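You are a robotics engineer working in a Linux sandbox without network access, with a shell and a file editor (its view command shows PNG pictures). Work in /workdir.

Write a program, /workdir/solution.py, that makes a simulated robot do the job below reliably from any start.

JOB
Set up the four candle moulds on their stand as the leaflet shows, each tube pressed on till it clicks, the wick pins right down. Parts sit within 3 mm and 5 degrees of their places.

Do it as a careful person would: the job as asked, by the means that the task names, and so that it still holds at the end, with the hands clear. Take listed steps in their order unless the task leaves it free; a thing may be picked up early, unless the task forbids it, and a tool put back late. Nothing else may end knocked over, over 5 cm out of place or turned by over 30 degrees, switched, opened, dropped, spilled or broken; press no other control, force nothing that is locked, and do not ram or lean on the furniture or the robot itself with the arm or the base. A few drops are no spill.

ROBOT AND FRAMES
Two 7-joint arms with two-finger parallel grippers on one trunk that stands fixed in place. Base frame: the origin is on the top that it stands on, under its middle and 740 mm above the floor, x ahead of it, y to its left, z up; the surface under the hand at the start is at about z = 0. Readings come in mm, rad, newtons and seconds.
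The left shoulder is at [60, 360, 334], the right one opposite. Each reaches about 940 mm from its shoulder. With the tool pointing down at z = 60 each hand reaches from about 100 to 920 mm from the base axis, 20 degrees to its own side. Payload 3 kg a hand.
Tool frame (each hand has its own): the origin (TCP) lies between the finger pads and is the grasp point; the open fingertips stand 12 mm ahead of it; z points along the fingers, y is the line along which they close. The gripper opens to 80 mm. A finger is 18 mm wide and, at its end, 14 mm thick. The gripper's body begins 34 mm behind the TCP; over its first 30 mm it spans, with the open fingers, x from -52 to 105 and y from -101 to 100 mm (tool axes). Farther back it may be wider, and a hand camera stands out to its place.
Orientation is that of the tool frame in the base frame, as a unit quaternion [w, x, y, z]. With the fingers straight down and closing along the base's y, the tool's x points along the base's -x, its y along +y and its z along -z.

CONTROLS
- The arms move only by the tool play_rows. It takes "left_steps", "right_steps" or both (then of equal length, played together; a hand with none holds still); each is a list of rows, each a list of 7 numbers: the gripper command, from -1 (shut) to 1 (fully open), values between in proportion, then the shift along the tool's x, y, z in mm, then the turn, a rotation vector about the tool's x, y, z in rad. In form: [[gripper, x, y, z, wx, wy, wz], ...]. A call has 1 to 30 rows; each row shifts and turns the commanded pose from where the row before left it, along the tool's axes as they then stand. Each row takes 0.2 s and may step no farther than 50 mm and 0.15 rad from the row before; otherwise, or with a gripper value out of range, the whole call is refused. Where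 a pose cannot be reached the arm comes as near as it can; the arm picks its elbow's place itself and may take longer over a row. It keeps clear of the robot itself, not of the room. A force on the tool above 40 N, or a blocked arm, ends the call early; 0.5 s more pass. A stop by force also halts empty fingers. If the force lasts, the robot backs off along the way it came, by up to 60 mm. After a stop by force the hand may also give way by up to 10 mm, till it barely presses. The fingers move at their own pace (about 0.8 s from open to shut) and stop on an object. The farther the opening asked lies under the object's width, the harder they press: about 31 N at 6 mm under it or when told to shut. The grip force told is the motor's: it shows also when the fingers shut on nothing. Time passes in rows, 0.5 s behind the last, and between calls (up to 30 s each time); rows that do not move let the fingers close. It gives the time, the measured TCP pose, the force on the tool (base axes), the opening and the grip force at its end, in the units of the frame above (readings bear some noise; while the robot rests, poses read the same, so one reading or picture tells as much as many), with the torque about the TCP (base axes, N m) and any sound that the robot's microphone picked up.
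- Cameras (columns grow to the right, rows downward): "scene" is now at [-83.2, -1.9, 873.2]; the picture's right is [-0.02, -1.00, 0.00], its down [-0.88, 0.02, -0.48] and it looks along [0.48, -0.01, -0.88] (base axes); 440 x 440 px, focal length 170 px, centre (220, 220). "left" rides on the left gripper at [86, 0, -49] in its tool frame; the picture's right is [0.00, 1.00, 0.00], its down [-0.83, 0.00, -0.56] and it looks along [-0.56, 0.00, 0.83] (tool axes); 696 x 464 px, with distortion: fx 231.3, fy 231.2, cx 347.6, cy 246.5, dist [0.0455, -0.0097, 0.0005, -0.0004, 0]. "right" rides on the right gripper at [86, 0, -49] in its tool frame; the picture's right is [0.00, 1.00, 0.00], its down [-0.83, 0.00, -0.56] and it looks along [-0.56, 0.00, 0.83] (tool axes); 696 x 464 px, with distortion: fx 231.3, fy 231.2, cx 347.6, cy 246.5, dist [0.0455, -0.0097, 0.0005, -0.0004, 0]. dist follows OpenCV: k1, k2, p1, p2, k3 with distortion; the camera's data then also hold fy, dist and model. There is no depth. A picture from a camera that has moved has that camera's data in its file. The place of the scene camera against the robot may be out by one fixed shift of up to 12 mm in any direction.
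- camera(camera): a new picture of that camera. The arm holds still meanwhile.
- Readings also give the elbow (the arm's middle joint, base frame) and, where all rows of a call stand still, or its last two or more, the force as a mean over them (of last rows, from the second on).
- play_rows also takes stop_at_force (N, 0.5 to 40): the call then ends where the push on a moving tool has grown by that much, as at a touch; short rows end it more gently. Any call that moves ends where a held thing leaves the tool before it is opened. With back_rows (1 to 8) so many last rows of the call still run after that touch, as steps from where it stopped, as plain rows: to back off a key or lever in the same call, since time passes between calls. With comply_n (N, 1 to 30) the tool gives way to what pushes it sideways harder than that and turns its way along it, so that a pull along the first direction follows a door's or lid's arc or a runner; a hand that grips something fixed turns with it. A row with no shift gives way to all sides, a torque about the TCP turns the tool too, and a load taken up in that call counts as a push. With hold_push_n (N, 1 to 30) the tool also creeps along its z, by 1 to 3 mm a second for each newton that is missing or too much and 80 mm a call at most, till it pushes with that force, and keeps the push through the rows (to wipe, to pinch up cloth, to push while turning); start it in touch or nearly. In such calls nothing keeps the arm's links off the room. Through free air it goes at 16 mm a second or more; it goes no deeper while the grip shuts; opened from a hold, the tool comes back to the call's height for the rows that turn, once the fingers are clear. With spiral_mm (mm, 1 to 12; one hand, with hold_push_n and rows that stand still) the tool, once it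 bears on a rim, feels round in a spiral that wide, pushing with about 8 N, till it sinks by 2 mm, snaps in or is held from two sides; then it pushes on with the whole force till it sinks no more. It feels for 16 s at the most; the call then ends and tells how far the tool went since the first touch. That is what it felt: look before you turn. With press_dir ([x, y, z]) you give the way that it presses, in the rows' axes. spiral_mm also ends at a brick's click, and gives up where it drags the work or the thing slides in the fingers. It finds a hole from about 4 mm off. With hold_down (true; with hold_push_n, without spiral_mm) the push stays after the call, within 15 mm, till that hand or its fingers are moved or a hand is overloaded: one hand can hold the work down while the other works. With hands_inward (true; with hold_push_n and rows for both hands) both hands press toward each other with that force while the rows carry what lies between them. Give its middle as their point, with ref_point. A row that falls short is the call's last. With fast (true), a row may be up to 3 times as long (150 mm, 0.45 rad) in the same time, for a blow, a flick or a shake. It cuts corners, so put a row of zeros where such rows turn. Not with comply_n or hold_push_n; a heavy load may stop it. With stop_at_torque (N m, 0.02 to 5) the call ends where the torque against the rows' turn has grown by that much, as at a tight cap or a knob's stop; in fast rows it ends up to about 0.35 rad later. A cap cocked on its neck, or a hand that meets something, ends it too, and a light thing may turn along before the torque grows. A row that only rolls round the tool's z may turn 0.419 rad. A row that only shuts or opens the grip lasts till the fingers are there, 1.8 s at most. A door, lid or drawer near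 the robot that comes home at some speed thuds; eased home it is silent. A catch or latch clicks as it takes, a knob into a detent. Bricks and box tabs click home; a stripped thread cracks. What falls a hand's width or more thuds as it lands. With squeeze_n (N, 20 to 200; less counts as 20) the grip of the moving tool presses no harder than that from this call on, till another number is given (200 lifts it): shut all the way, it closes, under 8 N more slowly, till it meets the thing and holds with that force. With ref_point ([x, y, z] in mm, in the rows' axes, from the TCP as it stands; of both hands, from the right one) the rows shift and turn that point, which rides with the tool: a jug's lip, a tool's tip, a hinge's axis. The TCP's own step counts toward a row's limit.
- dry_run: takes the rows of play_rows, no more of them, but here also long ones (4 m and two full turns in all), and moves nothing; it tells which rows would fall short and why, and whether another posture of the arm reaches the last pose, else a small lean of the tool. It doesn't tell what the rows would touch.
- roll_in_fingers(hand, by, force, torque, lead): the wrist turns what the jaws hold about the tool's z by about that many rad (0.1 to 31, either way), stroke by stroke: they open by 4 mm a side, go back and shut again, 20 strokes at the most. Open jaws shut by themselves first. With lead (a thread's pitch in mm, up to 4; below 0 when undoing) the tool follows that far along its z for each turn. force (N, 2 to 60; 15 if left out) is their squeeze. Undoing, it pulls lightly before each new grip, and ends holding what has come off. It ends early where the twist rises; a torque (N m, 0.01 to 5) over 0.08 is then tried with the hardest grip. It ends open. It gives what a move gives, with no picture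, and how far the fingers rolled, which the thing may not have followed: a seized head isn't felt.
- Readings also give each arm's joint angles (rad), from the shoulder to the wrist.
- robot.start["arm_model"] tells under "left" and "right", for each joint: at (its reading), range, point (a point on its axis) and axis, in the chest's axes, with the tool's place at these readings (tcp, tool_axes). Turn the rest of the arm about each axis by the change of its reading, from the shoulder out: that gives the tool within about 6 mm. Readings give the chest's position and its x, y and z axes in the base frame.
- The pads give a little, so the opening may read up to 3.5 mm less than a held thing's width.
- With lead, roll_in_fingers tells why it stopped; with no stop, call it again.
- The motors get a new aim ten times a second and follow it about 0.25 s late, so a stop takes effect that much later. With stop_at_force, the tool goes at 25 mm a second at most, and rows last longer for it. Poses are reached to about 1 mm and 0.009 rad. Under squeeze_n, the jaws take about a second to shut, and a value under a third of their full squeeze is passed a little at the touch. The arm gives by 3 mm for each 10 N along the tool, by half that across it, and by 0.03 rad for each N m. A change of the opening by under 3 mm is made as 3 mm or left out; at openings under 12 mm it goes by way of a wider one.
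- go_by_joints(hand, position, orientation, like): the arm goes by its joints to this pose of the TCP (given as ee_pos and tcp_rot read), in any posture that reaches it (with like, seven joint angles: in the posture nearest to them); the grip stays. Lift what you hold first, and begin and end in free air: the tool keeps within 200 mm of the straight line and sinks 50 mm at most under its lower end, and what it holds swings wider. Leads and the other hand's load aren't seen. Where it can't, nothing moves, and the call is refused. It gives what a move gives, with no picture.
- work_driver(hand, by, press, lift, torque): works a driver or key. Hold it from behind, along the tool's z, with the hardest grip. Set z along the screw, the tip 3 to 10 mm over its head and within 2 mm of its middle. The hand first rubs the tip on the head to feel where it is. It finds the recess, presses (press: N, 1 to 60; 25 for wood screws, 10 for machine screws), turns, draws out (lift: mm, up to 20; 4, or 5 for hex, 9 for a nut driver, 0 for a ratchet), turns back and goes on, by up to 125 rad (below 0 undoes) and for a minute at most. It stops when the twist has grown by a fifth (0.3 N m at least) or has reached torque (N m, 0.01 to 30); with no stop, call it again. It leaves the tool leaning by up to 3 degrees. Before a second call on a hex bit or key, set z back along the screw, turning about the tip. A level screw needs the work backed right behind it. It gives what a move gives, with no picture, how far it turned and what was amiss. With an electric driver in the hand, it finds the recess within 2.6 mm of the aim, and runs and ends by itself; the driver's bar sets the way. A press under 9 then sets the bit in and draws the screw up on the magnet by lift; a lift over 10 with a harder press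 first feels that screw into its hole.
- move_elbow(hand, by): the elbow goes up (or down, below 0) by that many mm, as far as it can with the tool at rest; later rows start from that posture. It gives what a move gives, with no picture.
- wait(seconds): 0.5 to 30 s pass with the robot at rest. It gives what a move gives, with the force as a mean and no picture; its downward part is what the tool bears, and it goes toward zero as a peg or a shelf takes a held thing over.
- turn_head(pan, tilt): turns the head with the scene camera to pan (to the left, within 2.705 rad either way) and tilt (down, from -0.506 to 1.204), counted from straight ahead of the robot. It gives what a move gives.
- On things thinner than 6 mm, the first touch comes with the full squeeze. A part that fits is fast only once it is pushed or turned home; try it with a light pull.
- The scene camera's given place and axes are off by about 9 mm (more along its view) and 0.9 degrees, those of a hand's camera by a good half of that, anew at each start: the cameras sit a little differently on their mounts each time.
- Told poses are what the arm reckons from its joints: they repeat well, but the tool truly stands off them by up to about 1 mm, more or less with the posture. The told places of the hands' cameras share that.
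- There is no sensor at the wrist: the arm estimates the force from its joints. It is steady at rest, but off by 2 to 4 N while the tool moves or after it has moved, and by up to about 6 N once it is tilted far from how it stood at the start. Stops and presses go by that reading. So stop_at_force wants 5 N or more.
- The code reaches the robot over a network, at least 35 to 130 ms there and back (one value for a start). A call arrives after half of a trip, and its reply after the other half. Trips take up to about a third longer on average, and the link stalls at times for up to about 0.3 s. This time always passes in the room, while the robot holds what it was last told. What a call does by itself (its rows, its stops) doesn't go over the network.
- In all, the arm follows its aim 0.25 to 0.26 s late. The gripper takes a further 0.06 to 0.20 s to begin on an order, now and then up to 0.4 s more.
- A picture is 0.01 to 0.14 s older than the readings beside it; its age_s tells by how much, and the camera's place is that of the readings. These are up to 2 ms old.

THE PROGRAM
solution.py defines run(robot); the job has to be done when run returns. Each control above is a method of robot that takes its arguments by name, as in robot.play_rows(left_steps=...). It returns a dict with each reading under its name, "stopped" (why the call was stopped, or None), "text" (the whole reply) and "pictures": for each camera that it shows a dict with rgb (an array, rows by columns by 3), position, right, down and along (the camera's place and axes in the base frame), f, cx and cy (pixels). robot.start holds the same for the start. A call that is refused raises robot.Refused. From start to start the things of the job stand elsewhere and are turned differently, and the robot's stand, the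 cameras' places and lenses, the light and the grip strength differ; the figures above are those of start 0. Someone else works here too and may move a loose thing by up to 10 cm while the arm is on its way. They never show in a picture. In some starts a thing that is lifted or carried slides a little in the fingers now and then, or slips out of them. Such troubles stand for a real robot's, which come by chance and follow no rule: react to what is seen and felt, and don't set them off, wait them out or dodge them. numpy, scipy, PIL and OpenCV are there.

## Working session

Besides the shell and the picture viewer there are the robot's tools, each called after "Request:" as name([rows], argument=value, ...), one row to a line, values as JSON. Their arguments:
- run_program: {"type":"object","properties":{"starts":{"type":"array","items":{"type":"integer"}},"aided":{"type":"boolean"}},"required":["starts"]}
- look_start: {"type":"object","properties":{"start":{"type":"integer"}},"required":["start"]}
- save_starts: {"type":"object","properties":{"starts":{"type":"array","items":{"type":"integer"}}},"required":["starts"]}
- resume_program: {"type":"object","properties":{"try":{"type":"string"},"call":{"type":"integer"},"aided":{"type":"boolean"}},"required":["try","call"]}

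Start 0 reads:
time_s: 0.0
left_ee_pos: [443.4, 383.2, 359.3]
left_tcp_rot: [0.0, 0.0, 1.0, 0.0]
left_force: [0.0, 0.0, 0.0]
left_wrist_torque: [0.0, 0.0, 0.0]
left_width: 80.0
left_grip_force: 0.1
left_joint angles: [-0.075, -0.529, 0.014, 2.522, 0.007, 1.148, -0.066]
left_elbow: [-27.9, 352.0, 648.9]
right_ee_pos: [678.1, -50.6, 337.3]
right_tcp_rot: [0.0, 0.0, 1.0, 0.0]
right_force: [0.0, 0.0, 0.0]
right_wrist_torque: [0.0, 0.0, 0.0]
right_width: 80.0
right_grip_force: 0.1
right_joint angles: [0.405, 0.452, 0.077, 1.428, -0.035, 1.262, 0.483]
right_elbow: [253.1, -271.1, 581.8]
chest position: [-0.1, 0.1, 334.0]
chest axes: [[1.0, 0.0, 0.0], [0.0, 1.0, 0.0], [0.0, 0.0, 1.0]]
head pan, tilt: [-0.024, 1.072]
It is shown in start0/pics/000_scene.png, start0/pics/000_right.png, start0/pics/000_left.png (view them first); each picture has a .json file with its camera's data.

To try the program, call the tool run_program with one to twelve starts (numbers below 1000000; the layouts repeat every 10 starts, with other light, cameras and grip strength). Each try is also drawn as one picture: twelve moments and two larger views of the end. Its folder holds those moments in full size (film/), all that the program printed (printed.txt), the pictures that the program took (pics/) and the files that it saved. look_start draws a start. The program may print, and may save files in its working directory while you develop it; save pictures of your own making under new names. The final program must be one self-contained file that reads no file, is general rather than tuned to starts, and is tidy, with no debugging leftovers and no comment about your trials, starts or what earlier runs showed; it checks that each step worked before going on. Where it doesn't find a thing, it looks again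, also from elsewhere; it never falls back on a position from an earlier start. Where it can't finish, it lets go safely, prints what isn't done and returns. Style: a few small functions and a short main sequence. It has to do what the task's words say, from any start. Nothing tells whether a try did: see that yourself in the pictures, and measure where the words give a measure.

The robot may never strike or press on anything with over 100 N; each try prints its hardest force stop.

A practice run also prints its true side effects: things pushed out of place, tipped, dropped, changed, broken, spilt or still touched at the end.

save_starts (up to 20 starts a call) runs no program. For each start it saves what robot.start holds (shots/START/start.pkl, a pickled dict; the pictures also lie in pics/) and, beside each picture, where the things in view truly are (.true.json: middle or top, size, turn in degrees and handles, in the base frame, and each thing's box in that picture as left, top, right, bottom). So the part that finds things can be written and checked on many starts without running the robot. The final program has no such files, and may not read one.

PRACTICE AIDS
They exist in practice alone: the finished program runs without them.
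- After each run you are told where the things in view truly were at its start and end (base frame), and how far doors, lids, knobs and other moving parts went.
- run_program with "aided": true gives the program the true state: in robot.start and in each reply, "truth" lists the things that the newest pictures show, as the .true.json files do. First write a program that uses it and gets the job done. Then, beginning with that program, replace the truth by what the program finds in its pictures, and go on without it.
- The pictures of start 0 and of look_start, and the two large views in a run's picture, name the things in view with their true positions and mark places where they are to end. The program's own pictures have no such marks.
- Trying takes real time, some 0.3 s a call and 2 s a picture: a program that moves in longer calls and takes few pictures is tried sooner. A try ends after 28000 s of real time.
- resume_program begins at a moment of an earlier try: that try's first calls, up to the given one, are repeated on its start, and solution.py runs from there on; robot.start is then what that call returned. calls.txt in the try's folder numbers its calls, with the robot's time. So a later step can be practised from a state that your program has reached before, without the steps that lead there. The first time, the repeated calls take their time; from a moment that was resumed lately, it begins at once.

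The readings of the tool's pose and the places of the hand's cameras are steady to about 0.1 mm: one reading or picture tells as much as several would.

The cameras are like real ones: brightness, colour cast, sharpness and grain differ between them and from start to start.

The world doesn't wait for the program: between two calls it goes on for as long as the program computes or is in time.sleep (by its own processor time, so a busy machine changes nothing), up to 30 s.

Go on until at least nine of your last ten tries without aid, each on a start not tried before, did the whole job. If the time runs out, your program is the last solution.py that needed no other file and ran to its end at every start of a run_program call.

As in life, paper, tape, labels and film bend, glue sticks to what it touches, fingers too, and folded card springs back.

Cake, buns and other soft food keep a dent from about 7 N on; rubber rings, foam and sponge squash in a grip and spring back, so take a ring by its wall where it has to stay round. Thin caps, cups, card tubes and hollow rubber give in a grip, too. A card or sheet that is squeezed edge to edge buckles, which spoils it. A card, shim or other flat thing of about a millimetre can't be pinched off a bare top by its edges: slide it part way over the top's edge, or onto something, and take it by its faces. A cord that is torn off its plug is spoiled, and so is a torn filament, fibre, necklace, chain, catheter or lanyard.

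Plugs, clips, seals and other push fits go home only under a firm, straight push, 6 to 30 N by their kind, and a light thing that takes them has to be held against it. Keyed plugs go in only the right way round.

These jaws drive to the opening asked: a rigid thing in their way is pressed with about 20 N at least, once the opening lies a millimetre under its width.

```bash
cd /workdir; ls -laR . | head -50; nproc; free -g; python3 -c "import numpy, scipy, cv2, PIL; print(numpy.__version__, scipy.__version__, cv2.__version__, PIL.__version__)"; python3 --version
```

```text
.:
total 16
drwxr-xr-x  4 agent agent 4096 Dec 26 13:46 .
drwxr-xr-x 22 root  root  4096 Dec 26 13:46 ..
drwxr-xr-x  2 agent agent 4096 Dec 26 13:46 pics
drwxr-xr-x  3 agent agent 4096 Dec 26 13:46 start0

./pics:
total 8
drwxr-xr-x 2 agent agent 4096 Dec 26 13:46 .
drwxr-xr-x 4 agent agent 4096 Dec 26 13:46 ..

./start0:
total 12
drwxr-xr-x 3 agent agent 4096 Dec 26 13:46 .
drwxr-xr-x 4 agent agent 4096 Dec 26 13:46 ..
drwxr-xr-x 2 agent agent 4096 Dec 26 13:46 pics

./start0/pics:
total 1012
drwxr-xr-x 2 agent agent   4096 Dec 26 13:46 .
drwxr-xr-x 3 agent agent   4096 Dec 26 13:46 ..
-rw-r--r-- 1 agent agent    270 Jan  1  1970 000_left.json
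-rw-r--r-- 1 agent agent 461269 Jan  1  1970 000_left.png
-rw-r--r-- 1 agent agent    270 Jan  1  1970 000_right.json
-rw-r--r-- 1 agent agent 311131 Jan  1  1970 000_right.png
-rw-r--r-- 1 agent agent    194 Jan  1  1970 000_scene.json
-rw-r--r-- 1 agent agent 238531 Jan  1  1970 000_scene.png
2
               total        used        free      shared  buff/cache   available
Mem:               3           0           3           0           0           3
Swap:              0           0           0
2.3.5 1.16.1 4.12.0 12.3.0
Python 3.13.15
```

View /workdir/start0/pics/000_scene.png

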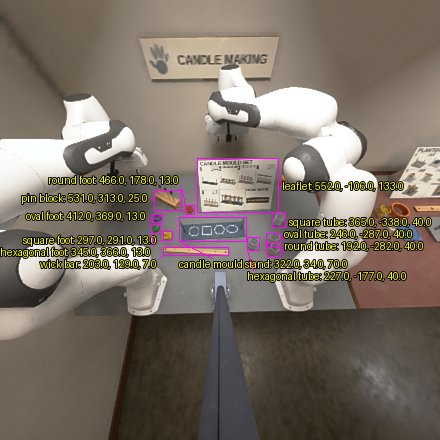

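View /workdir/start0/pics/000_right.png

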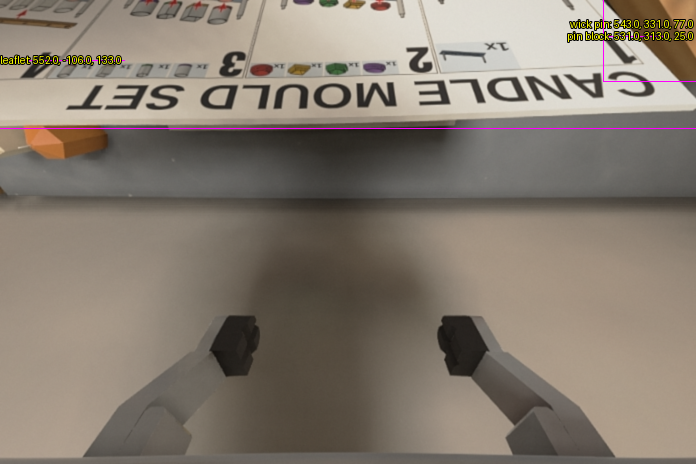

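View /workdir/start0/pics/000_left.png

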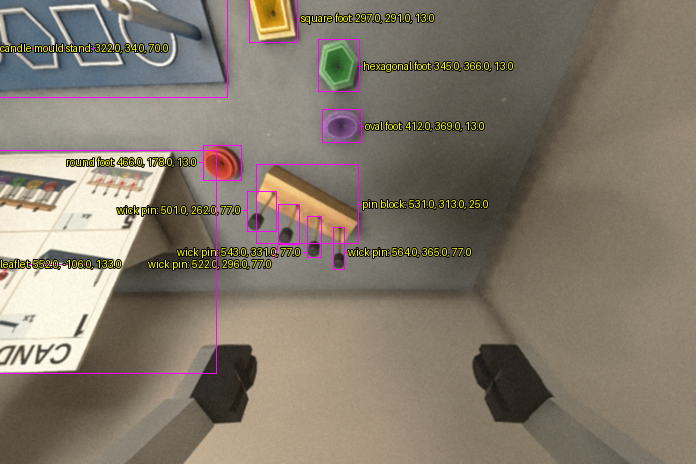

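Request:
save_starts(starts=[0,1,2,3,4,5,6,7,8,9])

```text
shots/0: start.pkl, pics/000_scene.true.json, pics/000_right.true.json, pics/000_left.true.json
shots/1: start.pkl, pics/000_scene.true.json, pics/000_right.true.json, pics/000_left.true.json
shots/2: start.pkl, pics/000_scene.true.json, pics/000_right.true.json, pics/000_left.true.json
shots/3: start.pkl, pics/000_scene.true.json, pics/000_right.true.json, pics/000_left.true.json
shots/4: start.pkl, pics/000_scene.true.json, pics/000_right.true.json, pics/000_left.true.json
shots/5: start.pkl, pics/000_scene.true.json, pics/000_right.true.json, pics/000_left.true.json
shots/6: start.pkl, pics/000_scene.true.json, pics/000_right.true.json, pics/000_left.true.json
shots/7: start.pkl, pics/000_scene.true.json, pics/000_right.true.json, pics/000_left.true.json
shots/8: start.pkl, pics/000_scene.true.json, pics/000_right.true.json, pics/000_left.true.json
shots/9: start.pkl, pics/000_scene.true.json, pics/000_right.true.json, pics/000_left.true.json
```

```bash
cd /workdir; cat start0/pics/*.json; ls -R shots | head -40
```

```text
{"position": [357.2, 383.3, 408.4], "right": [0.0001, 1.0, -0.0011], "down": [0.827, 0.0005, 0.5621], "along": [0.5621, -0.0009, -0.827], "f": 231.3, "cx": 347.6, "cy": 246.5, "fy": 231.2, "dist": [0.0455, -0.0097, 0.0005, -0.0004, 0], "model": "radial", "age_s": 0.032}{"position": [590.9, -50.3, 385.8], "right": [-0.0003, 1.0, -0.0013], "down": [0.827, 0.001, 0.5622], "along": [0.5622, -0.0009, -0.827], "f": 231.3, "cx": 347.6, "cy": 246.5, "fy": 231.2, "dist": [0.0455, -0.0097, 0.0005, -0.0004, 0], "model": "radial", "age_s": 0.025}{"position": [-83.2, -1.9, 873.2], "right": [-0.0249, -0.9997, 0.0], "down": [-0.878, 0.0219, -0.4782], "along": [0.4781, -0.0119, -0.8782], "f": 169.5, "cx":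 220.0, "cy": 220.0, "age_s": 0.045}shots:
0
1
2
3
4
5
6
7
8
9

shots/0:
pics
start.pkl

shots/0/pics:
000_left.json
000_left.png
000_left.true.json
000_right.json
000_right.png
000_right.true.json
000_scene.json
000_scene.png
000_scene.true.json

shots/1:
pics
start.pkl

shots/1/pics:
000_left.json
000_left.png
000_left.true.json
000_right.json
000_right.png
000_right.true.json
000_scene.json
000_scene.png
```

```bash
cd /workdir; python3 -c "
import json
for c in ['scene','left','right']:
    d=json.load(open(f'shots/0/pics/000_{c}.true.json'))
    print(c)
    if isinstance(d,dict):
        for k,v in d.items():
            if isinstance(v,list):
                for x in v: print('  ',k,x)
            else: print(k,v)
    else:
        for x in d: print('  ',x)
import pickle
s=pickle.load(open('shots/0/start.pkl','rb'))
for k,v in s.items():
    if k=='pictures':
        for c,p in v.items(): print(c,{a:(b if a!='rgb' else b.shape) for a,b in p.items()})
    else: print(k,repr(v))
"
```

```text
scene
time_s 0.0
   things {'name': 'candle mould stand', 'centre': [322.0, 34.0, 70.0], 'size': [360.0, 96.0, 140.0], 'yaw': -88.0, 'tilt': 0, 'foot_top_z': [0.0, 140.0], 'box': [179, 217, 246, 241]}
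   things {'name': 'round foot', 'centre': [466.0, 178.0, 13.0], 'size': [50.0, 50.0, 26.0], 'yaw': -63.0, 'tilt': 0, 'foot_top_z': [0.0, 26.0], 'box': [185, 205, 194, 214]}
   things {'name': 'square foot', 'centre': [297.0, 291.0, 13.0], 'size': [44.0, 44.0, 26.0], 'yaw': -84.0, 'tilt': 0, 'foot_top_z': [0.0, 26.0], 'box': [163, 231, 172, 240]}
   things {'name': 'hexagonal foot', 'centre': [345.0, 366.0, 13.0], 'size': [53.0, 46.0, 26.0], 'yaw': -77.0, 'tilt': 0, 'foot_top_z': [0.0, 26.0], 'box': [151, 224, 160, 233]}
   things {'name': 'oval foot', 'centre': [412.0, 369.0, 13.0], 'size': [56.0, 40.0, 26.0], 'yaw': -86.0, 'tilt': 0, 'foot_top_z': [0.0, 26.0], 'box': [152, 214, 162, 222]}
   things {'name': 'wick bar', 'centre': [203.0, 129.0, 7.0], 'size': [352.0, 26.0, 14.0], 'yaw': -95.0, 'tilt': 0, 'foot_top_z': [0.0, 14.0], 'box': [163, 247, 228, 255]}
   things {'name': 'wick pin', 'centre': [564.0, 365.0, 77.0], 'size': [16.0, 16.0, 141.0], 'yaw': -122.0, 'tilt': 1, 'foot_top_z': [6.0, 147.0]}
   things {'name': 'wick pin', 'centre': [543.0, 331.0, 77.0], 'size': [16.0, 16.0, 141.0], 'yaw': -122.0, 'tilt': 1, 'foot_top_z': [6.0, 147.0]}
   things {'name': 'wick pin', 'centre': [522.0, 296.0, 77.0], 'size': [16.0, 16.0, 141.0], 'yaw': -122.0, 'tilt': 1, 'foot_top_z': [6.0, 147.0]}
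   things {'name': 'wick pin', 'centre': [501.0, 262.0, 77.0], 'size': [16.0, 16.0, 141.0], 'yaw': -122.0, 'tilt': 1, 'foot_top_z': [6.0, 147.0]}
   things {'name': 'round tube', 'centre': [192.0, -282.0, 40.0], 'size': [48.0, 48.0, 80.0], 'yaw': -105.0, 'tilt': 0, 'foot_top_z': [0.0, 80.0], 'box': [267, 242, 280, 256]}
   things {'name': 'square tube', 'centre': [365.0, -338.0, 40.0], 'size': [42.0, 42.0, 80.0], 'yaw': -111.0, 'tilt': 0, 'foot_top_z': [0.0, 80.0], 'box': [272, 212, 285, 227]}
   things {'name': 'hexagonal tube', 'centre': [227.0, -177.0, 40.0], 'size': [51.0, 44.0, 80.0], 'yaw': -87.0, 'tilt': 0, 'foot_top_z': [0.0, 80.0], 'box': [247, 237, 259, 250]}
   things {'name': 'oval tube', 'centre': [246.0, -287.0, 40.0], 'size': [54.0, 38.0, 80.0], 'yaw': -84.0, 'tilt': 0, 'foot_top_z': [0.0, 80.0], 'box': [266, 233, 280, 246]}
   things {'name': 'leaflet', 'centre': [552.0, -106.0, 133.0], 'size': [420.0, 193.0, 265.0], 'yaw': -89.0, 'tilt': 0, 'foot_top_z': [0.0, 265.0], 'box': [197, 158, 278, 212]}
   things {'name': 'pin block', 'centre': [531.0, 313.0, 25.0], 'size': [160.0, 50.0, 50.0], 'yaw': -122.0, 'tilt': 0, 'foot_top_z': [0.0, 50.0], 'box': [154, 190, 181, 210]}
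left
time_s 0.0
   things {'name': 'candle mould stand', 'centre': [322.0, 34.0, 70.0], 'size': [360.0, 96.0, 140.0], 'yaw': -88.0, 'tilt': 0, 'foot_top_z': [0.0, 140.0], 'box': [-34, -3, 227, 97]}
   things {'name': 'round foot', 'centre': [466.0, 178.0, 13.0], 'size': [50.0, 50.0, 26.0], 'yaw': -63.0, 'tilt': 0, 'foot_top_z': [0.0, 26.0], 'box': [203, 145, 241, 180]}
   things {'name': 'square foot', 'centre': [297.0, 291.0, 13.0], 'size': [44.0, 44.0, 26.0], 'yaw': -84.0, 'tilt': 0, 'foot_top_z': [0.0, 26.0], 'box': [249, -3, 297, 42]}
   things {'name': 'hexagonal foot', 'centre': [345.0, 366.0, 13.0], 'size': [53.0, 46.0, 26.0], 'yaw': -77.0, 'tilt': 0, 'foot_top_z': [0.0, 26.0], 'box': [318, 39, 359, 91]}
   things {'name': 'oval foot', 'centre': [412.0, 369.0, 13.0], 'size': [56.0, 40.0, 26.0], 'yaw': -86.0, 'tilt': 0, 'foot_top_z': [0.0, 26.0], 'box': [322, 109, 361, 142]}
   things {'name': 'wick bar', 'centre': [203.0, 129.0, 7.0], 'size': [352.0, 26.0, 14.0], 'yaw': -95.0, 'tilt': 0, 'foot_top_z': [0.0, 14.0]}
   things {'name': 'wick pin', 'centre': [564.0, 365.0, 77.0], 'size': [16.0, 16.0, 141.0], 'yaw': -122.0, 'tilt': 1, 'foot_top_z': [6.0, 147.0], 'box': [333, 227, 344, 269]}
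   things {'name': 'wick pin', 'centre': [543.0, 331.0, 77.0], 'size': [16.0, 16.0, 141.0], 'yaw': -122.0, 'tilt': 1, 'foot_top_z': [6.0, 147.0], 'box': [307, 216, 321, 257]}
   things {'name': 'wick pin', 'centre': [522.0, 296.0, 77.0], 'size': [16.0, 16.0, 141.0], 'yaw': -122.0, 'tilt': 1, 'foot_top_z': [6.0, 147.0], 'box': [278, 204, 299, 244]}
   things {'name': 'wick pin', 'centre': [501.0, 262.0, 77.0], 'size': [16.0, 16.0, 141.0], 'yaw': -122.0, 'tilt': 1, 'foot_top_z': [6.0, 147.0], 'box': [247, 191, 276, 231]}
   things {'name': 'round tube', 'centre': [192.0, -282.0, 40.0], 'size': [48.0, 48.0, 80.0], 'yaw': -105.0, 'tilt': 0, 'foot_top_z': [0.0, 80.0]}
   things {'name': 'square tube', 'centre': [365.0, -338.0, 40.0], 'size': [42.0, 42.0, 80.0], 'yaw': -111.0, 'tilt': 0, 'foot_top_z': [0.0, 80.0]}
   things {'name': 'hexagonal tube', 'centre': [227.0, -177.0, 40.0], 'size': [51.0, 44.0, 80.0], 'yaw': -87.0, 'tilt': 0, 'foot_top_z': [0.0, 80.0]}
   things {'name': 'oval tube', 'centre': [246.0, -287.0, 40.0], 'size': [54.0, 38.0, 80.0], 'yaw': -84.0, 'tilt': 0, 'foot_top_z': [0.0, 80.0]}
   things {'name': 'leaflet', 'centre': [552.0, -106.0, 133.0], 'size': [420.0, 193.0, 265.0], 'yaw': -89.0, 'tilt': 0, 'foot_top_z': [0.0, 265.0], 'box': [-35, 150, 216, 373]}
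   things {'name': 'pin block', 'centre': [531.0, 313.0, 25.0], 'size': [160.0, 50.0, 50.0], 'yaw': -122.0, 'tilt': 0, 'foot_top_z': [0.0, 50.0], 'box': [256, 164, 358, 243]}
right
time_s 0.0
   things {'name': 'candle mould stand', 'centre': [322.0, 34.0, 70.0], 'size': [360.0, 96.0, 140.0], 'yaw': -88.0, 'tilt': 0, 'foot_top_z': [0.0, 140.0]}
   things {'name': 'round foot', 'centre': [466.0, 178.0, 13.0], 'size': [50.0, 50.0, 26.0], 'yaw': -63.0, 'tilt': 0, 'foot_top_z': [0.0, 26.0]}
   things {'name': 'square foot', 'centre': [297.0, 291.0, 13.0], 'size': [44.0, 44.0, 26.0], 'yaw': -84.0, 'tilt': 0, 'foot_top_z': [0.0, 26.0]}
   things {'name': 'hexagonal foot', 'centre': [345.0, 366.0, 13.0], 'size': [53.0, 46.0, 26.0], 'yaw': -77.0, 'tilt': 0, 'foot_top_z': [0.0, 26.0]}
   things {'name': 'oval foot', 'centre': [412.0, 369.0, 13.0], 'size': [56.0, 40.0, 26.0], 'yaw': -86.0, 'tilt': 0, 'foot_top_z': [0.0, 26.0]}
   things {'name': 'wick bar', 'centre': [203.0, 129.0, 7.0], 'size': [352.0, 26.0, 14.0], 'yaw': -95.0, 'tilt': 0, 'foot_top_z': [0.0, 14.0]}
   things {'name': 'wick pin', 'centre': [564.0, 365.0, 77.0], 'size': [16.0, 16.0, 141.0], 'yaw': -122.0, 'tilt': 1, 'foot_top_z': [6.0, 147.0]}
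   things {'name': 'wick pin', 'centre': [543.0, 331.0, 77.0], 'size': [16.0, 16.0, 141.0], 'yaw': -122.0, 'tilt': 1, 'foot_top_z': [6.0, 147.0], 'box': [711, 18, 725, 25]}
   things {'name': 'wick pin', 'centre': [522.0, 296.0, 77.0], 'size': [16.0, 16.0, 141.0], 'yaw': -122.0, 'tilt': 1, 'foot_top_z': [6.0, 147.0]}
   things {'name': 'wick pin', 'centre': [501.0, 262.0, 77.0], 'size': [16.0, 16.0, 141.0], 'yaw': -122.0, 'tilt': 1, 'foot_top_z': [6.0, 147.0]}
   things {'name': 'round tube', 'centre': [192.0, -282.0, 40.0], 'size': [48.0, 48.0, 80.0], 'yaw': -105.0, 'tilt': 0, 'foot_top_z': [0.0, 80.0]}
   things {'name': 'square tube', 'centre': [365.0, -338.0, 40.0], 'size': [42.0, 42.0, 80.0], 'yaw': -111.0, 'tilt': 0, 'foot_top_z': [0.0, 80.0]}
   things {'name': 'hexagonal tube', 'centre': [227.0, -177.0, 40.0], 'size': [51.0, 44.0, 80.0], 'yaw': -87.0, 'tilt': 0, 'foot_top_z': [0.0, 80.0]}
   things {'name': 'oval tube', 'centre': [246.0, -287.0, 40.0], 'size': [54.0, 38.0, 80.0], 'yaw': -84.0, 'tilt': 0, 'foot_top_z': [0.0, 80.0]}
   things {'name': 'leaflet', 'centre': [552.0, -106.0, 133.0], 'size': [420.0, 193.0, 265.0], 'yaw': -89.0, 'tilt': 0, 'foot_top_z': [0.0, 265.0], 'box': [-34, -3, 701, 128]}
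   things {'name': 'pin block', 'centre': [531.0, 313.0, 25.0], 'size': [160.0, 50.0, 50.0], 'yaw': -122.0, 'tilt': 0, 'foot_top_z': [0.0, 50.0], 'box': [603, -5, 727, 81]}
stopped None
text 'time_s: 0.0\nleft_ee_pos: [443.4, 383.2, 359.3]\nleft_tcp_rot: [0.0, 0.0, 1.0, 0.0]\nleft_force: [0.0, 0.0, 0.0]\nleft_wrist_torque: [0.0, 0.0, 0.0]\nleft_width: 80.0\nleft_grip_force: 0.1\nleft_joint angles: [-0.075, -0.529, 0.014, 2.522, 0.007, 1.148, -0.066]\nleft_elbow: [-27.9, 352.0, 648.9]\nright_ee_pos: [678.1, -50.6, 337.3]\nright_tcp_rot: [0.0, 0.0, 1.0, 0.0]\nright_force: [0.0, 0.0, 0.0]\nright_wrist_torque: [0.0, 0.0, 0.0]\nright_width: 80.0\nright_grip_force: 0.1\nright_joint angles: [0.405, 0.452, 0.077, 1.428, -0.035, 1.262, 0.483]\nright_elbow: [253.1, -271.1, 581.8]\nchest position: [-0.1, 0.1, 334.0]\nchest axes: [[1.0, 0.0, 0.0], [0.0, 1.0, 0.0], [0.0, 0.0, 1.0]]\nhead pan, tilt: [-0.024, 1.072]'
time_s 0.0
left_ee_pos [443.4, 383.2, 359.3]
left_tcp_rot [0.0, 0.0, 1.0, 0.0]
left_force [0.0, 0.0, 0.0]
left_wrist_torque [0.0, 0.0, 0.0]
left_width 80.0
left_grip_force 0.1
left_joint angles [-0.075, -0.529, 0.014, 2.522, 0.007, 1.148, -0.066]
left_elbow [-27.9, 352.0, 648.9]
right_ee_pos [678.1, -50.6, 337.3]
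right_tcp_rot [0.0, 0.0, 1.0, 0.0]
right_force [0.0, 0.0, 0.0]
right_wrist_torque [0.0, 0.0, 0.0]
right_width 80.0
right_grip_force 0.1
right_joint angles [0.405, 0.452, 0.077, 1.428, -0.035, 1.262, 0.483]
right_elbow [253.1, -271.1, 581.8]
chest position [-0.1, 0.1, 334.0]
chest axes [[1.0, 0.0, 0.0], [0.0, 1.0, 0.0], [0.0, 0.0, 1.0]]
head pan, tilt [-0.024, 1.072]
scene {'position': array([-83.2,  -1.9, 873.2]), 'right': array([-0.0249, -0.9997,  0.    ]), 'down': array([-0.878 ,  0.0219, -0.4782]), 'along': array([ 0.4781, -0.0119, -0.8782]), 'f': 169.5, 'cx': 220.0, 'cy': 220.0, 'age_s': 0.045, 'rgb': (440, 440, 3)}
right {'position': array([590.9, -50.3, 385.8]), 'right': array([-3.0e-04,  1.0e+00, -1.3e-03]), 'down': array([0.827 , 0.001 , 0.5622]), 'along': array([ 0.5622, -0.0009, -0.827 ]), 'f': 231.3, 'cx': 347.6, 'cy': 246.5, 'fy': 231.2, 'dist': array([ 0.0455, -0.0097,  0.0005, -0.0004,  0.    ]), 'model': 'radial', 'age_s': 0.025, 'rgb': (464, 696, 3)}
left {'position': array([357.2, 383.3, 408.4]), 'right': array([ 1.0e-04,  1.0e+00, -1.1e-03]), 'down': array([8.270e-01, 5.000e-04, 5.621e-01]), 'along': array([ 0.5621, -0.0009, -0.827 ]), 'f': 231.3, 'cx': 347.6, 'cy': 246.5, 'fy': 231.2, 'dist': array([ 0.0455, -0.0097,  0.0005, -0.0004,  0.    ]), 'model': 'radial', 'age_s': 0.032, 'rgb': (464, 696, 3)}
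arm_model {'left': {'at': [-0.0754, -0.52831, 0.01361, 2.5213, 0.00716, 1.14878, -0.06685], 'range': [[-2.86234, 2.86234], [-1.72788, 1.72788], [-2.86234, 2.86234], [0.10472, 3.03687], [-2.86234, 2.86234], [-0.57596, 3.12414], [-3.64774, 2.07694]], 'point': [[60.0, 360.0, 0.0], [60.0, 360.0, 0.0], [-98.8, 348.0, 273.0], [-27.7, 352.3, 314.5], [355.6, 377.3, 232.4], [355.6, 377.3, 232.4], [443.3, 383.2, 125.4]], 'axis': [[0.0, 0.0, -1.0], [-0.0754, 0.9972, 0.0], [0.5026, 0.038, -0.8637], [-0.0637, 0.9979, 0.0068], [-0.9101, -0.0609, 0.4098], [-0.0666, 0.9978, 0.0003], [0.0004, -0.0003, 1.0]], 'slides': [False, False, False, False, False, False, False], 'tcp': [443.3, 383.2, 25.4], 'tool_axes': [[-1.0, 0.0001, 0.0004], [0.0001, 1.0, 0.0003], [-0.0004, 0.0003, -1.0]]}, 'right': {'at': [0.40457, 0.45274, 0.07627, 1.42768, -0.03491, 1.26275, 0.48363], 'range': [[-2.86234, 2.86234], [-1.72788, 1.72788], [-2.86234, 2.86234], [0.10472, 3.03687], [-2.86234, 2.86234], [-0.57596, 3.12414], [-3.64774, 2.07694]], 'point': [[60.0, -360.0, 0.0], [60.0, -360.0, 0.0], [187.1, -305.6, 284.2], [252.6, -270.7, 248.2], [600.0, -91.5, 210.3], [600.0, -91.5, 210.3], [677.9, -50.6, 103.3]], 'axis': [[0.0, 0.0, 1.0], [-0.3935, 0.9193, 0.0], [0.4021, 0.1721, 0.8993], [-0.4553, 0.8897, 0.0333], [0.8436, 0.4431, -0.3033], [-0.465, 0.8853, 0.0], [-0.0001, -0.0001, -1.0]], 'slides': [False, False, False, False, False, False, False], 'tcp': [677.9, -50.6, 3.3], 'tool_axes': [[-1.0, -0.0001, 0.0001], [-0.0001, 1.0, -0.0001], [-0.0001, -0.0001, -1.0]]}}
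```

```bash
cd /workdir; mkdir -p v; python3 -c "
from PIL import Image
W=Image.new('RGB',(1600,1500))
for i in range(10):
    im=Image.open(f'shots/{i}/pics/000_scene.png').crop((120,140,320,320-60+40)).resize((533,426),Image.LANCZOS)
    if i<9: W.paste(im,((i%3)*533,(i//3)*426))
W.crop((0,0,1600,1278)).save('v/a.png')
"
```

```text
(no output)
```

View /workdir/v/a.png

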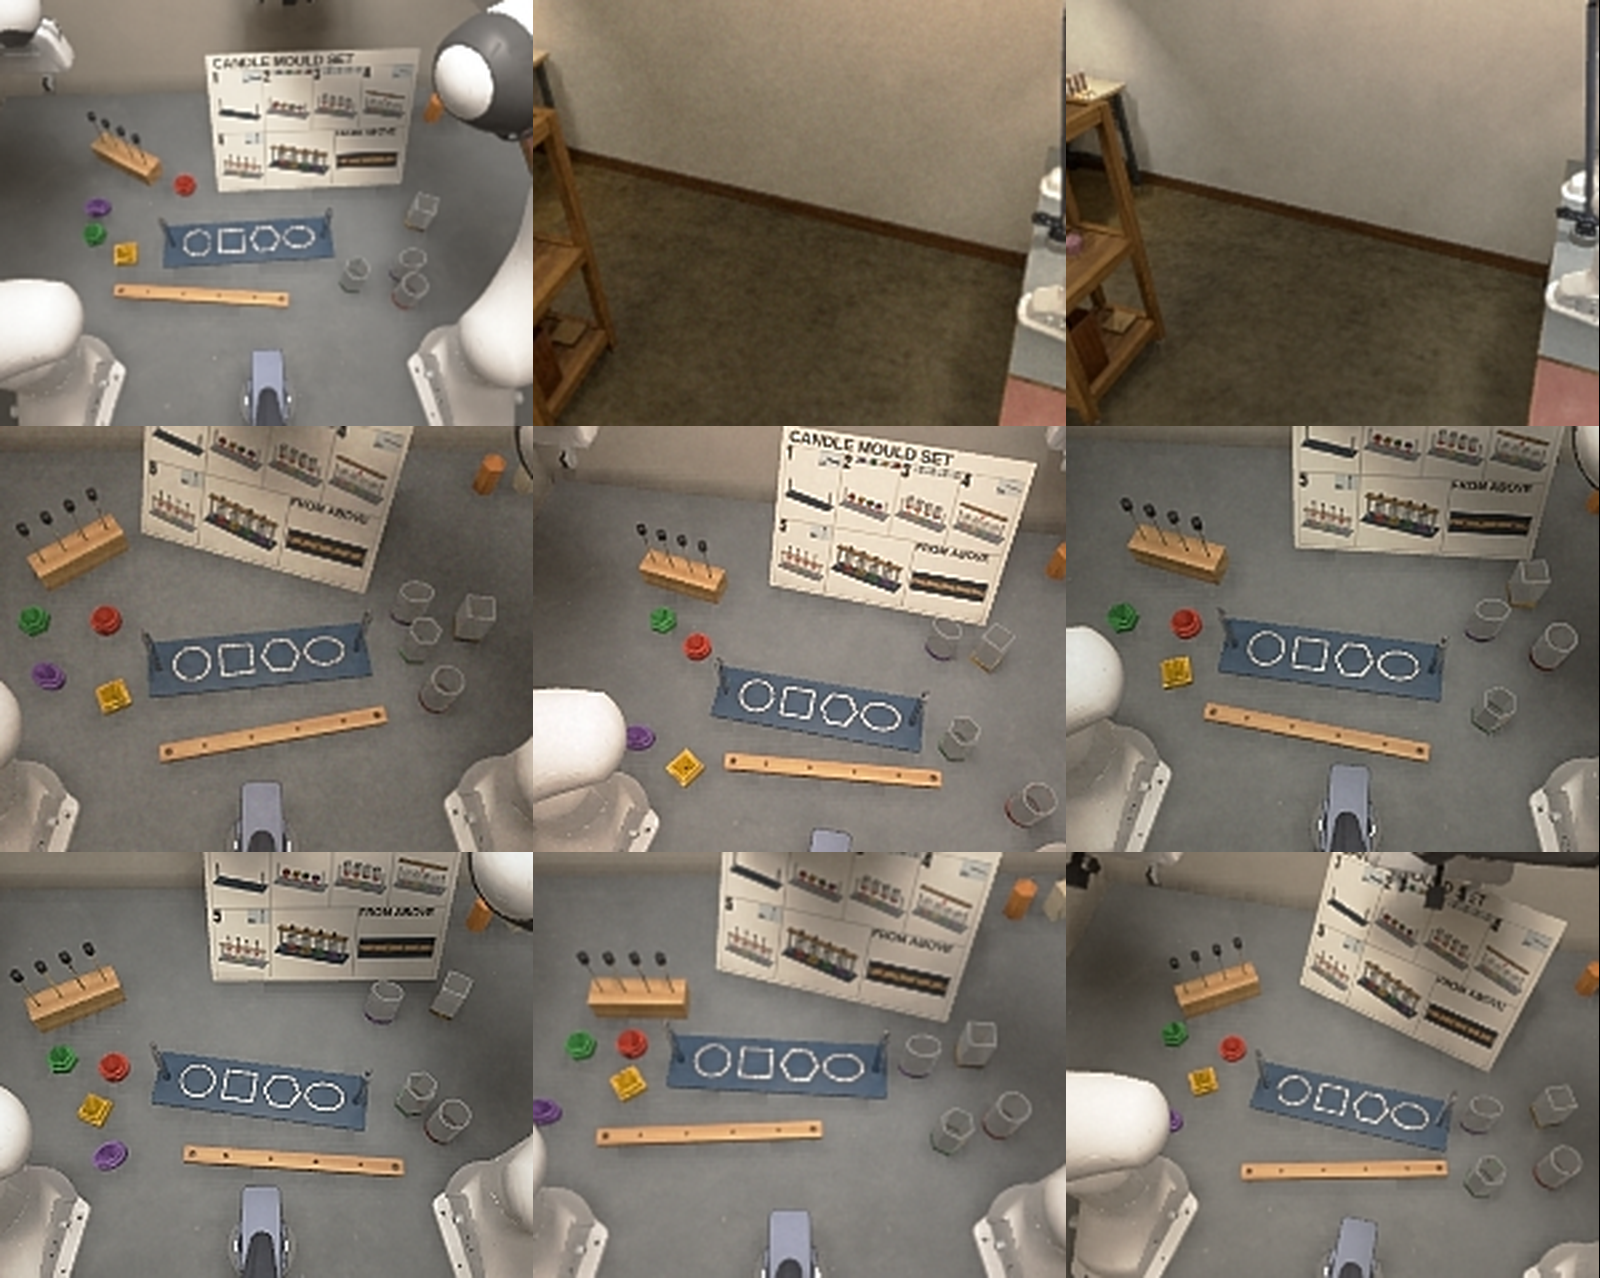

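```bash
cd /workdir; python3 -c "
import json,pickle
for i in range(10):
    s=pickle.load(open(f'shots/{i}/start.pkl','rb'))
    print('== start',i,s['left_ee_pos'],s['left_tcp_rot'],s['right_ee_pos'],s['right_tcp_rot'],s['head pan, tilt'],s['chest position'],s['pictures']['scene']['position'],s['pictures']['scene']['f'])
    print(s['left_joint angles'],s['right_joint angles'], s['pictures']['left']['f'], s['pictures']['left']['dist'],s['pictures']['right']['f'])
    seen={}
    for c in ['scene','left','right']:
        d=json.load(open(f'shots/{i}/pics/000_{c}.true.json'))
        for t in d['things']:
            seen[(t['name'],tuple(t['centre']))]=t
    for t in seen.values(): print('   ',t['name'],t['centre'],t['size'],t['yaw'],t['tilt'])
"
```

```text
== start 0 [443.4, 383.2, 359.3] [0.0, 0.0, 1.0, 0.0] [678.1, -50.6, 337.3] [0.0, 0.0, 1.0, 0.0] [-0.024, 1.072] [-0.1, 0.1, 334.0] [-83.2  -1.9 873.2] 169.5
[-0.075, -0.529, 0.014, 2.522, 0.007, 1.148, -0.066] [0.405, 0.452, 0.077, 1.428, -0.035, 1.262, 0.483] 231.3 [ 0.0455 -0.0097  0.0005 -0.0004  0.    ] 231.3
    candle mould stand [322.0, 34.0, 70.0] [360.0, 96.0, 140.0] -88.0 0
    round foot [466.0, 178.0, 13.0] [50.0, 50.0, 26.0] -63.0 0
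    square foot [297.0, 291.0, 13.0] [44.0, 44.0, 26.0] -84.0 0
    hexagonal foot [345.0, 366.0, 13.0] [53.0, 46.0, 26.0] -77.0 0
    oval foot [412.0, 369.0, 13.0] [56.0, 40.0, 26.0] -86.0 0
    wick bar [203.0, 129.0, 7.0] [352.0, 26.0, 14.0] -95.0 0
    wick pin [564.0, 365.0, 77.0] [16.0, 16.0, 141.0] -122.0 1
    wick pin [543.0, 331.0, 77.0] [16.0, 16.0, 141.0] -122.0 1
    wick pin [522.0, 296.0, 77.0] [16.0, 16.0, 141.0] -122.0 1
    wick pin [501.0, 262.0, 77.0] [16.0, 16.0, 141.0] -122.0 1
    round tube [192.0, -282.0, 40.0] [48.0, 48.0, 80.0] -105.0 0
    square tube [365.0, -338.0, 40.0] [42.0, 42.0, 80.0] -111.0 0
    hexagonal tube [227.0, -177.0, 40.0] [51.0, 44.0, 80.0] -87.0 0
    oval tube [246.0, -287.0, 40.0] [54.0, 38.0, 80.0] -84.0 0
    leaflet [552.0, -106.0, 133.0] [420.0, 193.0, 265.0] -89.0 0
    pin block [531.0, 313.0, 25.0] [160.0, 50.0, 50.0] -122.0 0Traceback (most recent call last):
  File "<string>", line 5, in <module>
    print('== start',i,s['left_ee_pos'],s['left_tcp_rot'],s['right_ee_pos'],s['right_tcp_rot'],s['head pan, tilt'],s['chest position'],s['pictures']['scene']['position'],s['pictures']['scene']['f'])
                                                                                               ~^^^^^^^^^^^^^^^^^^
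KeyError: 'head pan, tilt'
```

Request:
look_start(start=1)

```text
time_s: 0.0
left_ee_pos: [500.0, 448.2, 284.7]
left_tcp_rot: [0.0, 0.001, 1.0, 0.0]
left_force: [0.0, 0.0, 0.0]
left_wrist_torque: [0.0, 0.0, 0.0]
left_width: 79.9
left_grip_force: 0.1
left_joint angles: [-0.225, -0.236, 0.026, 2.463, 0.007, 0.916, -0.204]
left_elbow: [66.9, 358.9, 661.0]
right_ee_pos: [565.2, -42.9, 296.3]
right_tcp_rot: [0.001, 0.0, 1.0, 0.0]
right_force: [0.0, 0.0, 0.0]
right_wrist_torque: [0.0, 0.0, 0.0]
right_width: 79.9
right_grip_force: 0.2
right_joint angles: [0.543, 0.176, 0.019, 1.937, -0.005, 1.028, 0.564]
right_elbow: [175.9, -288.1, 631.1]
chest position: [0.1, -0.2, 334.1]
chest axes: [[1.0, 0.0, 0.0], [0.0, 1.0, 0.0], [0.0, 0.0, 1.0]]
pictures: runs/002_start1/pics/000_scene.png, runs/002_start1/pics/000_right.png, runs/002_start1/pics/000_left.png
```

```bash
cd /workdir; python3 -c "
import json,pickle
for i in range(10):
    s=pickle.load(open(f'shots/{i}/start.pkl','rb'))
    print('== start',i,s['left_ee_pos'],s['left_tcp_rot'],s['right_ee_pos'],s['right_tcp_rot'],s.get('head pan, tilt'),s['chest position'],s['pictures']['scene']['position'],s['pictures']['scene']['along'],s['pictures']['scene']['f'])
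    print(s['left_joint angles'],s['right_joint angles'], s['pictures']['left']['f'], s['pictures']['left']['dist'],s['pictures']['right']['f'])
    seen={}
    for c in ['scene','left','right']:
        d=json.load(open(f'shots/{i}/pics/000_{c}.true.json'))
        for t in d['things']:
            seen[(t['name'],tuple(t['centre']))]=t
    for t in seen.values(): print('   ',t['name'],t['centre'],t['yaw'],t['tilt'], end=';')
    print()
"
```

```text
== start 0 [443.4, 383.2, 359.3] [0.0, 0.0, 1.0, 0.0] [678.1, -50.6, 337.3] [0.0, 0.0, 1.0, 0.0] [-0.024, 1.072] [-0.1, 0.1, 334.0] [-83.2  -1.9 873.2] [ 0.4781 -0.0119 -0.8782] 169.5
[-0.075, -0.529, 0.014, 2.522, 0.007, 1.148, -0.066] [0.405, 0.452, 0.077, 1.428, -0.035, 1.262, 0.483] 231.3 [ 0.0455 -0.0097  0.0005 -0.0004  0.    ] 231.3
    candle mould stand [322.0, 34.0, 70.0] -88.0 0;    round foot [466.0, 178.0, 13.0] -63.0 0;    square foot [297.0, 291.0, 13.0] -84.0 0;    hexagonal foot [345.0, 366.0, 13.0] -77.0 0;    oval foot [412.0, 369.0, 13.0] -86.0 0;    wick bar [203.0, 129.0, 7.0] -95.0 0;    wick pin [564.0, 365.0, 77.0] -122.0 1;    wick pin [543.0, 331.0, 77.0] -122.0 1;    wick pin [522.0, 296.0, 77.0] -122.0 1;    wick pin [501.0, 262.0, 77.0] -122.0 1;    round tube [192.0, -282.0, 40.0] -105.0 0;    square tube [365.0, -338.0, 40.0] -111.0 0;    hexagonal tube [227.0, -177.0, 40.0] -87.0 0;    oval tube [246.0, -287.0, 40.0] -84.0 0;    leaflet [552.0, -106.0, 133.0] -89.0 0;    pin block [531.0, 313.0, 25.0] -122.0 0;
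== start 1 [500.0, 448.2, 284.7] [0.0, 0.001, 1.0, 0.0] [565.2, -42.9, 296.3] [0.001, 0.0, 1.0, 0.0] None [0.1, -0.2, 334.1] [ -198.6 -1983.8  1561.9] [-0.2872  0.724  -0.6271] 247.5
[-0.225, -0.236, 0.026, 2.463, 0.007, 0.916, -0.204] [0.543, 0.176, 0.019, 1.937, -0.005, 1.028, 0.564] 231.3 [ 0.0455 -0.0097  0.0005 -0.0004  0.    ] 231.3
    candle mould stand [301.0, 39.0, 70.0] -98.0 0;    round foot [363.0, 272.0, 13.0] -105.0 0;    hexagonal foot [352.0, 385.0, 13.0] -109.0 0;    wick pin [471.0, 410.0, 77.0] -87.0 1;    wick pin [473.0, 370.0, 77.0] -88.0 1;    wick pin [475.0, 330.0, 77.0] -87.0 1;    wick pin [477.0, 290.0, 77.0] -87.0 1;    round tube [146.0, -242.0, 40.0] -71.0 0;    square tube [452.0, -275.0, 40.0] -98.0 0;    hexagonal tube [276.0, -227.0, 40.0] -103.0 0;    oval tube [365.0, -220.0, 40.0] -113.0 0;    leaflet [588.0, 21.0, 133.0] -76.0 0;    pin block [473.0, 349.0, 25.0] -87.0 0;
== start 2 [478.9, 400.2, 372.4] [0.0, 0.0, 1.0, 0.0] [531.5, 10.0, 359.5] [0.0, 0.001, 1.0, 0.001] None [-0.1, 0.0, 333.8] [ -212.  -1817.4  1162.3] [-0.3369  0.7696 -0.5424] 201.2
[-0.08, -0.415, -0.014, 2.395, -0.005, 1.162, -0.089] [0.588, 0.136, 0.082, 1.824, -0.012, 1.18, 0.674] 231.3 [ 0.0455 -0.0097  0.0005 -0.0004  0.    ] 231.3
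    candle mould stand [307.0, 25.0, 70.0] -87.0 0;    round foot [351.0, 264.0, 13.0] -104.0 0;    hexagonal foot [347.0, 364.0, 13.0] -76.0 0;    wick pin [477.0, 359.0, 77.0] -103.0 1;    wick pin [468.0, 320.0, 77.0] -103.0 1;    wick pin [459.0, 281.0, 77.0] -103.0 1;    wick pin [450.0, 242.0, 77.0] -103.0 1;    round tube [207.0, -250.0, 40.0] -121.0 0;    square tube [368.0, -354.0, 40.0] -84.0 0;    hexagonal tube [296.0, -221.0, 40.0] -96.0 0;    oval tube [372.0, -269.0, 40.0] -61.0 0;    leaflet [584.0, -72.0, 133.0] -76.0 0;    pin block [463.0, 300.0, 25.0] -103.0 0;
== start 3 [454.3, 464.6, 355.2] [0.0, 0.0, 1.0, 0.0] [614.6, -12.7, 325.7] [0.0, 0.0, 1.0, 0.0] [-0.007, 1.1] [-0.1, -0.1, 333.9] [-8.560e+01 -5.000e-01  8.711e+02] [ 0.4543 -0.0029 -0.8909] 215.6
[-0.239, -0.447, -0.017, 2.466, -0.009, 1.122, -0.251] [0.48, 0.332, 0.091, 1.641, -0.033, 1.171, 0.579] 231.3 [ 0.0455 -0.0097  0.0005 -0.0004  0.    ] 231.3
    candle mould stand [295.0, 4.0, 70.0] -84.0 0;    round foot [367.0, 261.0, 13.0] -105.0 0;    square foot [231.0, 233.0, 13.0] -66.0 0;    hexagonal foot [368.0, 382.0, 13.0] -125.0 0;    oval foot [267.0, 342.0, 13.0] -117.0 0;    wick bar [168.0, -20.0, 7.0] -80.0 0;    wick pin [461.0, 369.0, 77.0] -55.0 1;    wick pin [483.0, 336.0, 77.0] -55.0 1;    wick pin [506.0, 303.0, 77.0] -55.0 1;    wick pin [529.0, 270.0, 77.0] -55.0 1;    round tube [226.0, -276.0, 40.0] -111.0 0;    square tube [348.0, -346.0, 40.0] -98.0 0;    hexagonal tube [309.0, -253.0, 40.0] -91.0 0;    oval tube [378.0, -249.0, 40.0] -95.0 0;    leaflet [578.0, -11.0, 133.0] -108.0 0;    pin block [495.0, 318.0, 25.0] -55.0 0;
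== start 4 [443.3, 465.3, 376.0] [0.0, 0.002, 1.0, 0.002] [694.2, -359.9, 240.4] [-0.001, 0.0, 1.0, 0.0] [0.145, 1.054] [0.1, -0.0, 334.0] [-82.3  11.4 874.6] [ 0.4895  0.0718 -0.8691] 204.6
[-0.243, -0.496, -0.021, 2.452, -0.016, 1.183, -0.258] [0.026, 0.349, -0.028, 1.84, 0.012, 0.955, -0.007] 231.3 [ 0.0455 -0.0097  0.0005 -0.0004  0.    ] 231.3
    candle mould stand [292.0, 49.0, 70.0] -92.0 0;    round foot [376.0, 285.0, 13.0] -74.0 0;    square foot [152.0, 247.0, 13.0] -124.0 0;    hexagonal foot [423.0, 365.0, 13.0] -100.0 0;    oval foot [190.0, 341.0, 13.0] -83.0 0;    wick bar [186.0, 11.0, 7.0] -86.0 0;    wick pin [530.0, 406.0, 77.0] -100.0 1;    wick pin [523.0, 367.0, 77.0] -100.0 1;    wick pin [516.0, 327.0, 77.0] -100.0 1;    wick pin [509.0, 288.0, 77.0] -100.0 1;    round tube [170.0, -292.0, 40.0] -113.0 0;    square tube [438.0, -239.0, 40.0] -126.0 0;    hexagonal tube [259.0, -184.0, 40.0] -79.0 0;    oval tube [443.0, -153.0, 40.0] -126.0 0;    hexagonal candle [660.0, -380.0, 41.0] -90.0 0;    square candle [660.0, -460.0, 41.0] -70.0 0;
== start 5 [435.2, 528.1, 387.7] [0.001, 0.0, 1.0, 0.0] [648.0, 23.3, 306.4] [0.0, 0.0, 1.0, 0.0] [0.075, 1.129] [-0.1, 0.1, 334.1] [-88.5   5.4 869. ] [ 0.4264  0.0319 -0.904 ] 213.9
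[-0.387, -0.457, -0.03, 2.391, -0.014, 1.206, -0.408] [0.529, 0.506, 0.065, 1.422, -0.033, 1.213, 0.597] 231.3 [ 0.0455 -0.0097  0.0005 -0.0004  0.    ] 231.3
    candle mould stand [265.0, 39.0, 70.0] -94.0 0;    round foot [311.0, 288.0, 13.0] -92.0 0;    square foot [222.0, 287.0, 13.0] -72.0 0;    hexagonal foot [314.0, 397.0, 13.0] -74.0 0;    wick bar [141.0, 56.0, 7.0] -97.0 0;    wick pin [451.0, 377.0, 77.0] -104.0 1;    wick pin [442.0, 339.0, 77.0] -104.0 1;    wick pin [432.0, 300.0, 77.0] -104.0 1;    wick pin [423.0, 261.0, 77.0] -104.0 1;    round tube [296.0, -308.0, 40.0] -107.0 0;    square tube [409.0, -276.0, 40.0] -85.0 0;    hexagonal tube [185.0, -210.0, 40.0] -123.0 0;    oval tube [335.0, -206.0, 40.0] -84.0 0;    leaflet [575.0, -87.0, 133.0] -90.0 0;    pin block [436.0, 318.0, 25.0] -104.0 0;
== start 6 [465.6, 484.3, 361.3] [0.0, 0.0, 1.0, 0.0] [624.8, 20.4, 344.3] [-0.001, -0.001, 1.0, 0.0] [-0.002, 1.145] [-0.2, 0.1, 334.0] [-8.970e+01 -1.000e-01  8.678e+02] [ 4.136e-01 -6.000e-04 -9.105e-01] 200.9
[-0.267, -0.398, -0.028, 2.409, -0.012, 1.131, -0.286] [0.545, 0.414, 0.061, 1.468, -0.024, 1.264, 0.606] 231.3 [ 0.0455 -0.0097  0.0005 -0.0004  0.    ] 231.3
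    candle mould stand [257.0, 0.0, 70.0] -99.0 0;    round foot [301.0, 253.0, 13.0] -77.0 0;    square foot [223.0, 276.0, 13.0] -112.0 0;    hexagonal foot [318.0, 345.0, 13.0] -85.0 0;    oval foot [145.0, 243.0, 13.0] -59.0 0;    wick bar [133.0, -51.0, 7.0] -94.0 0;    wick pin [405.0, 385.0, 77.0] -65.0 1;    wick pin [422.0, 349.0, 77.0] -65.0 1;    wick pin [439.0, 313.0, 77.0] -65.0 1;    wick pin [456.0, 277.0, 77.0] -65.0 1;    round tube [186.0, -297.0, 40.0] -102.0 0;    square tube [419.0, -338.0, 40.0] -119.0 0;    hexagonal tube [233.0, -252.0, 40.0] -81.0 0;    oval tube [406.0, -217.0, 40.0] -109.0 0;    leaflet [575.0, -122.0, 133.0] -90.0 0;    pin block [430.0, 330.0, 25.0] -65.0 0;
== start 7 [490.3, 438.9, 365.6] [0.0, -0.001, 1.0, 0.0] [561.7, -40.0, 326.1] [0.0, 0.0, 1.0, 0.0] [0.002, 1.103] [-0.1, -0.0, 333.9] [-8.590e+01  2.000e-01  8.708e+02] [ 0.451   0.0011 -0.8925] 213.6
[-0.166, -0.36, -0.014, 2.363, -0.005, 1.138, -0.176] [0.49, 0.147, 0.082, 1.897, -0.014, 1.098, 0.576] 231.3 [ 0.0455 -0.0097  0.0005 -0.0004  0.    ] 231.3
    candle mould stand [331.0, 21.0, 70.0] -94.0 0;    round foot [373.0, 267.0, 13.0] -81.0 0;    square foot [299.0, 264.0, 13.0] -57.0 0;    hexagonal foot [370.0, 354.0, 13.0] -75.0 0;    oval foot [252.0, 395.0, 13.0] -96.0 0;    wick bar [213.0, 127.0, 7.0] -88.0 0;    wick pin [455.0, 319.0, 77.0] -91.0 1;    wick pin [455.0, 279.0, 77.0] -91.0 1;    wick pin [454.0, 239.0, 77.0] -91.0 1;    wick pin [453.0, 199.0, 77.0] -91.0 1;    round tube [226.0, -329.0, 40.0] -97.0 0;    square tube [349.0, -300.0, 40.0] -96.0 0;    hexagonal tube [202.0, -243.0, 40.0] -116.0 0;    oval tube [329.0, -208.0, 40.0] -96.0 0;    leaflet [563.0, -93.0, 133.0] -106.0 0;    pin block [453.0, 258.0, 25.0] -91.0 0;
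== start 8 [432.9, 424.5, 355.9] [0.0, 0.0, 1.0, 0.0] [521.6, -18.2, 326.3] [0.0, 0.0, 1.0, 0.0] [0.18, 1.065] [0.0, -0.1, 333.9] [-83.8  13.8 873.7] [ 0.4763  0.0863 -0.875 ] 193.3
[-0.154, -0.545, -0.016, 2.543, -0.009, 1.143, -0.164] [0.559, 0.086, 0.082, 1.977, -0.009, 1.08, 0.644] 231.3 [ 0.0455 -0.0097  0.0005 -0.0004  0.    ] 231.3
    candle mould stand [294.0, 51.0, 70.0] -92.0 0;    round foot [363.0, 297.0, 13.0] -97.0 0;    square foot [283.0, 329.0, 13.0] -59.0 0;    hexagonal foot [371.0, 418.0, 13.0] -85.0 0;    oval foot [197.0, 369.0, 13.0] -102.0 0;    wick bar [170.0, 40.0, 7.0] -77.0 0;    wick pin [447.0, 410.0, 77.0] -55.0 1;    wick pin [470.0, 378.0, 77.0] -55.0 1;    wick pin [493.0, 345.0, 77.0] -55.0 1;    wick pin [516.0, 312.0, 77.0] -55.0 1;    round tube [236.0, -306.0, 40.0] -123.0 0;    square tube [348.0, -299.0, 40.0] -69.0 0;    hexagonal tube [196.0, -189.0, 40.0] -74.0 0;    oval tube [305.0, -175.0, 40.0] -87.0 0;    leaflet [573.0, -22.0, 133.0] -108.0 0;    pin block [481.0, 360.0, 25.0] -55.0 0;
== start 9 [474.6, 435.4, 362.7] [-0.001, -0.001, 1.0, 0.0] [552.1, -92.2, 312.8] [0.0, 0.0, 1.0, 0.0] [-0.052, 1.124] [-0.1, -0.1, 334.0] [-87.9  -3.7 869.3] [ 0.432  -0.0226 -0.9016] 182.7
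[-0.164, -0.407, -0.014, 2.412, -0.007, 1.138, -0.173] [0.417, 0.056, 0.082, 2.051, -0.005, 1.035, 0.503] 231.3 [ 0.0455 -0.0097  0.0005 -0.0004  0.    ] 231.3
    candle mould stand [324.0, 18.0, 70.0] -80.0 0;    round foot [467.0, 173.0, 13.0] -76.0 0;    square foot [175.0, 228.0, 13.0] -66.0 0;    hexagonal foot [382.0, 301.0, 13.0] -91.0 0;    oval foot [287.0, 252.0, 13.0] -104.0 0;    wick bar [158.0, -22.0, 7.0] -99.0 0;    wick pin [518.0, 364.0, 77.0] -95.0 1;    wick pin [515.0, 324.0, 77.0] -95.0 1;    wick pin [511.0, 284.0, 77.0] -95.0 1;    wick pin [507.0, 244.0, 77.0] -95.0 1;    round tube [238.0, -352.0, 40.0] -106.0 0;    square tube [350.0, -314.0, 40.0] -54.0 0;    hexagonal tube [249.0, -223.0, 40.0] -64.0 0;    oval tube [416.0, -216.0, 40.0] -79.0 0;    leaflet [576.0, -138.0, 133.0] -95.0 0;    pin block [512.0, 303.0, 25.0] -95.0 0;
```

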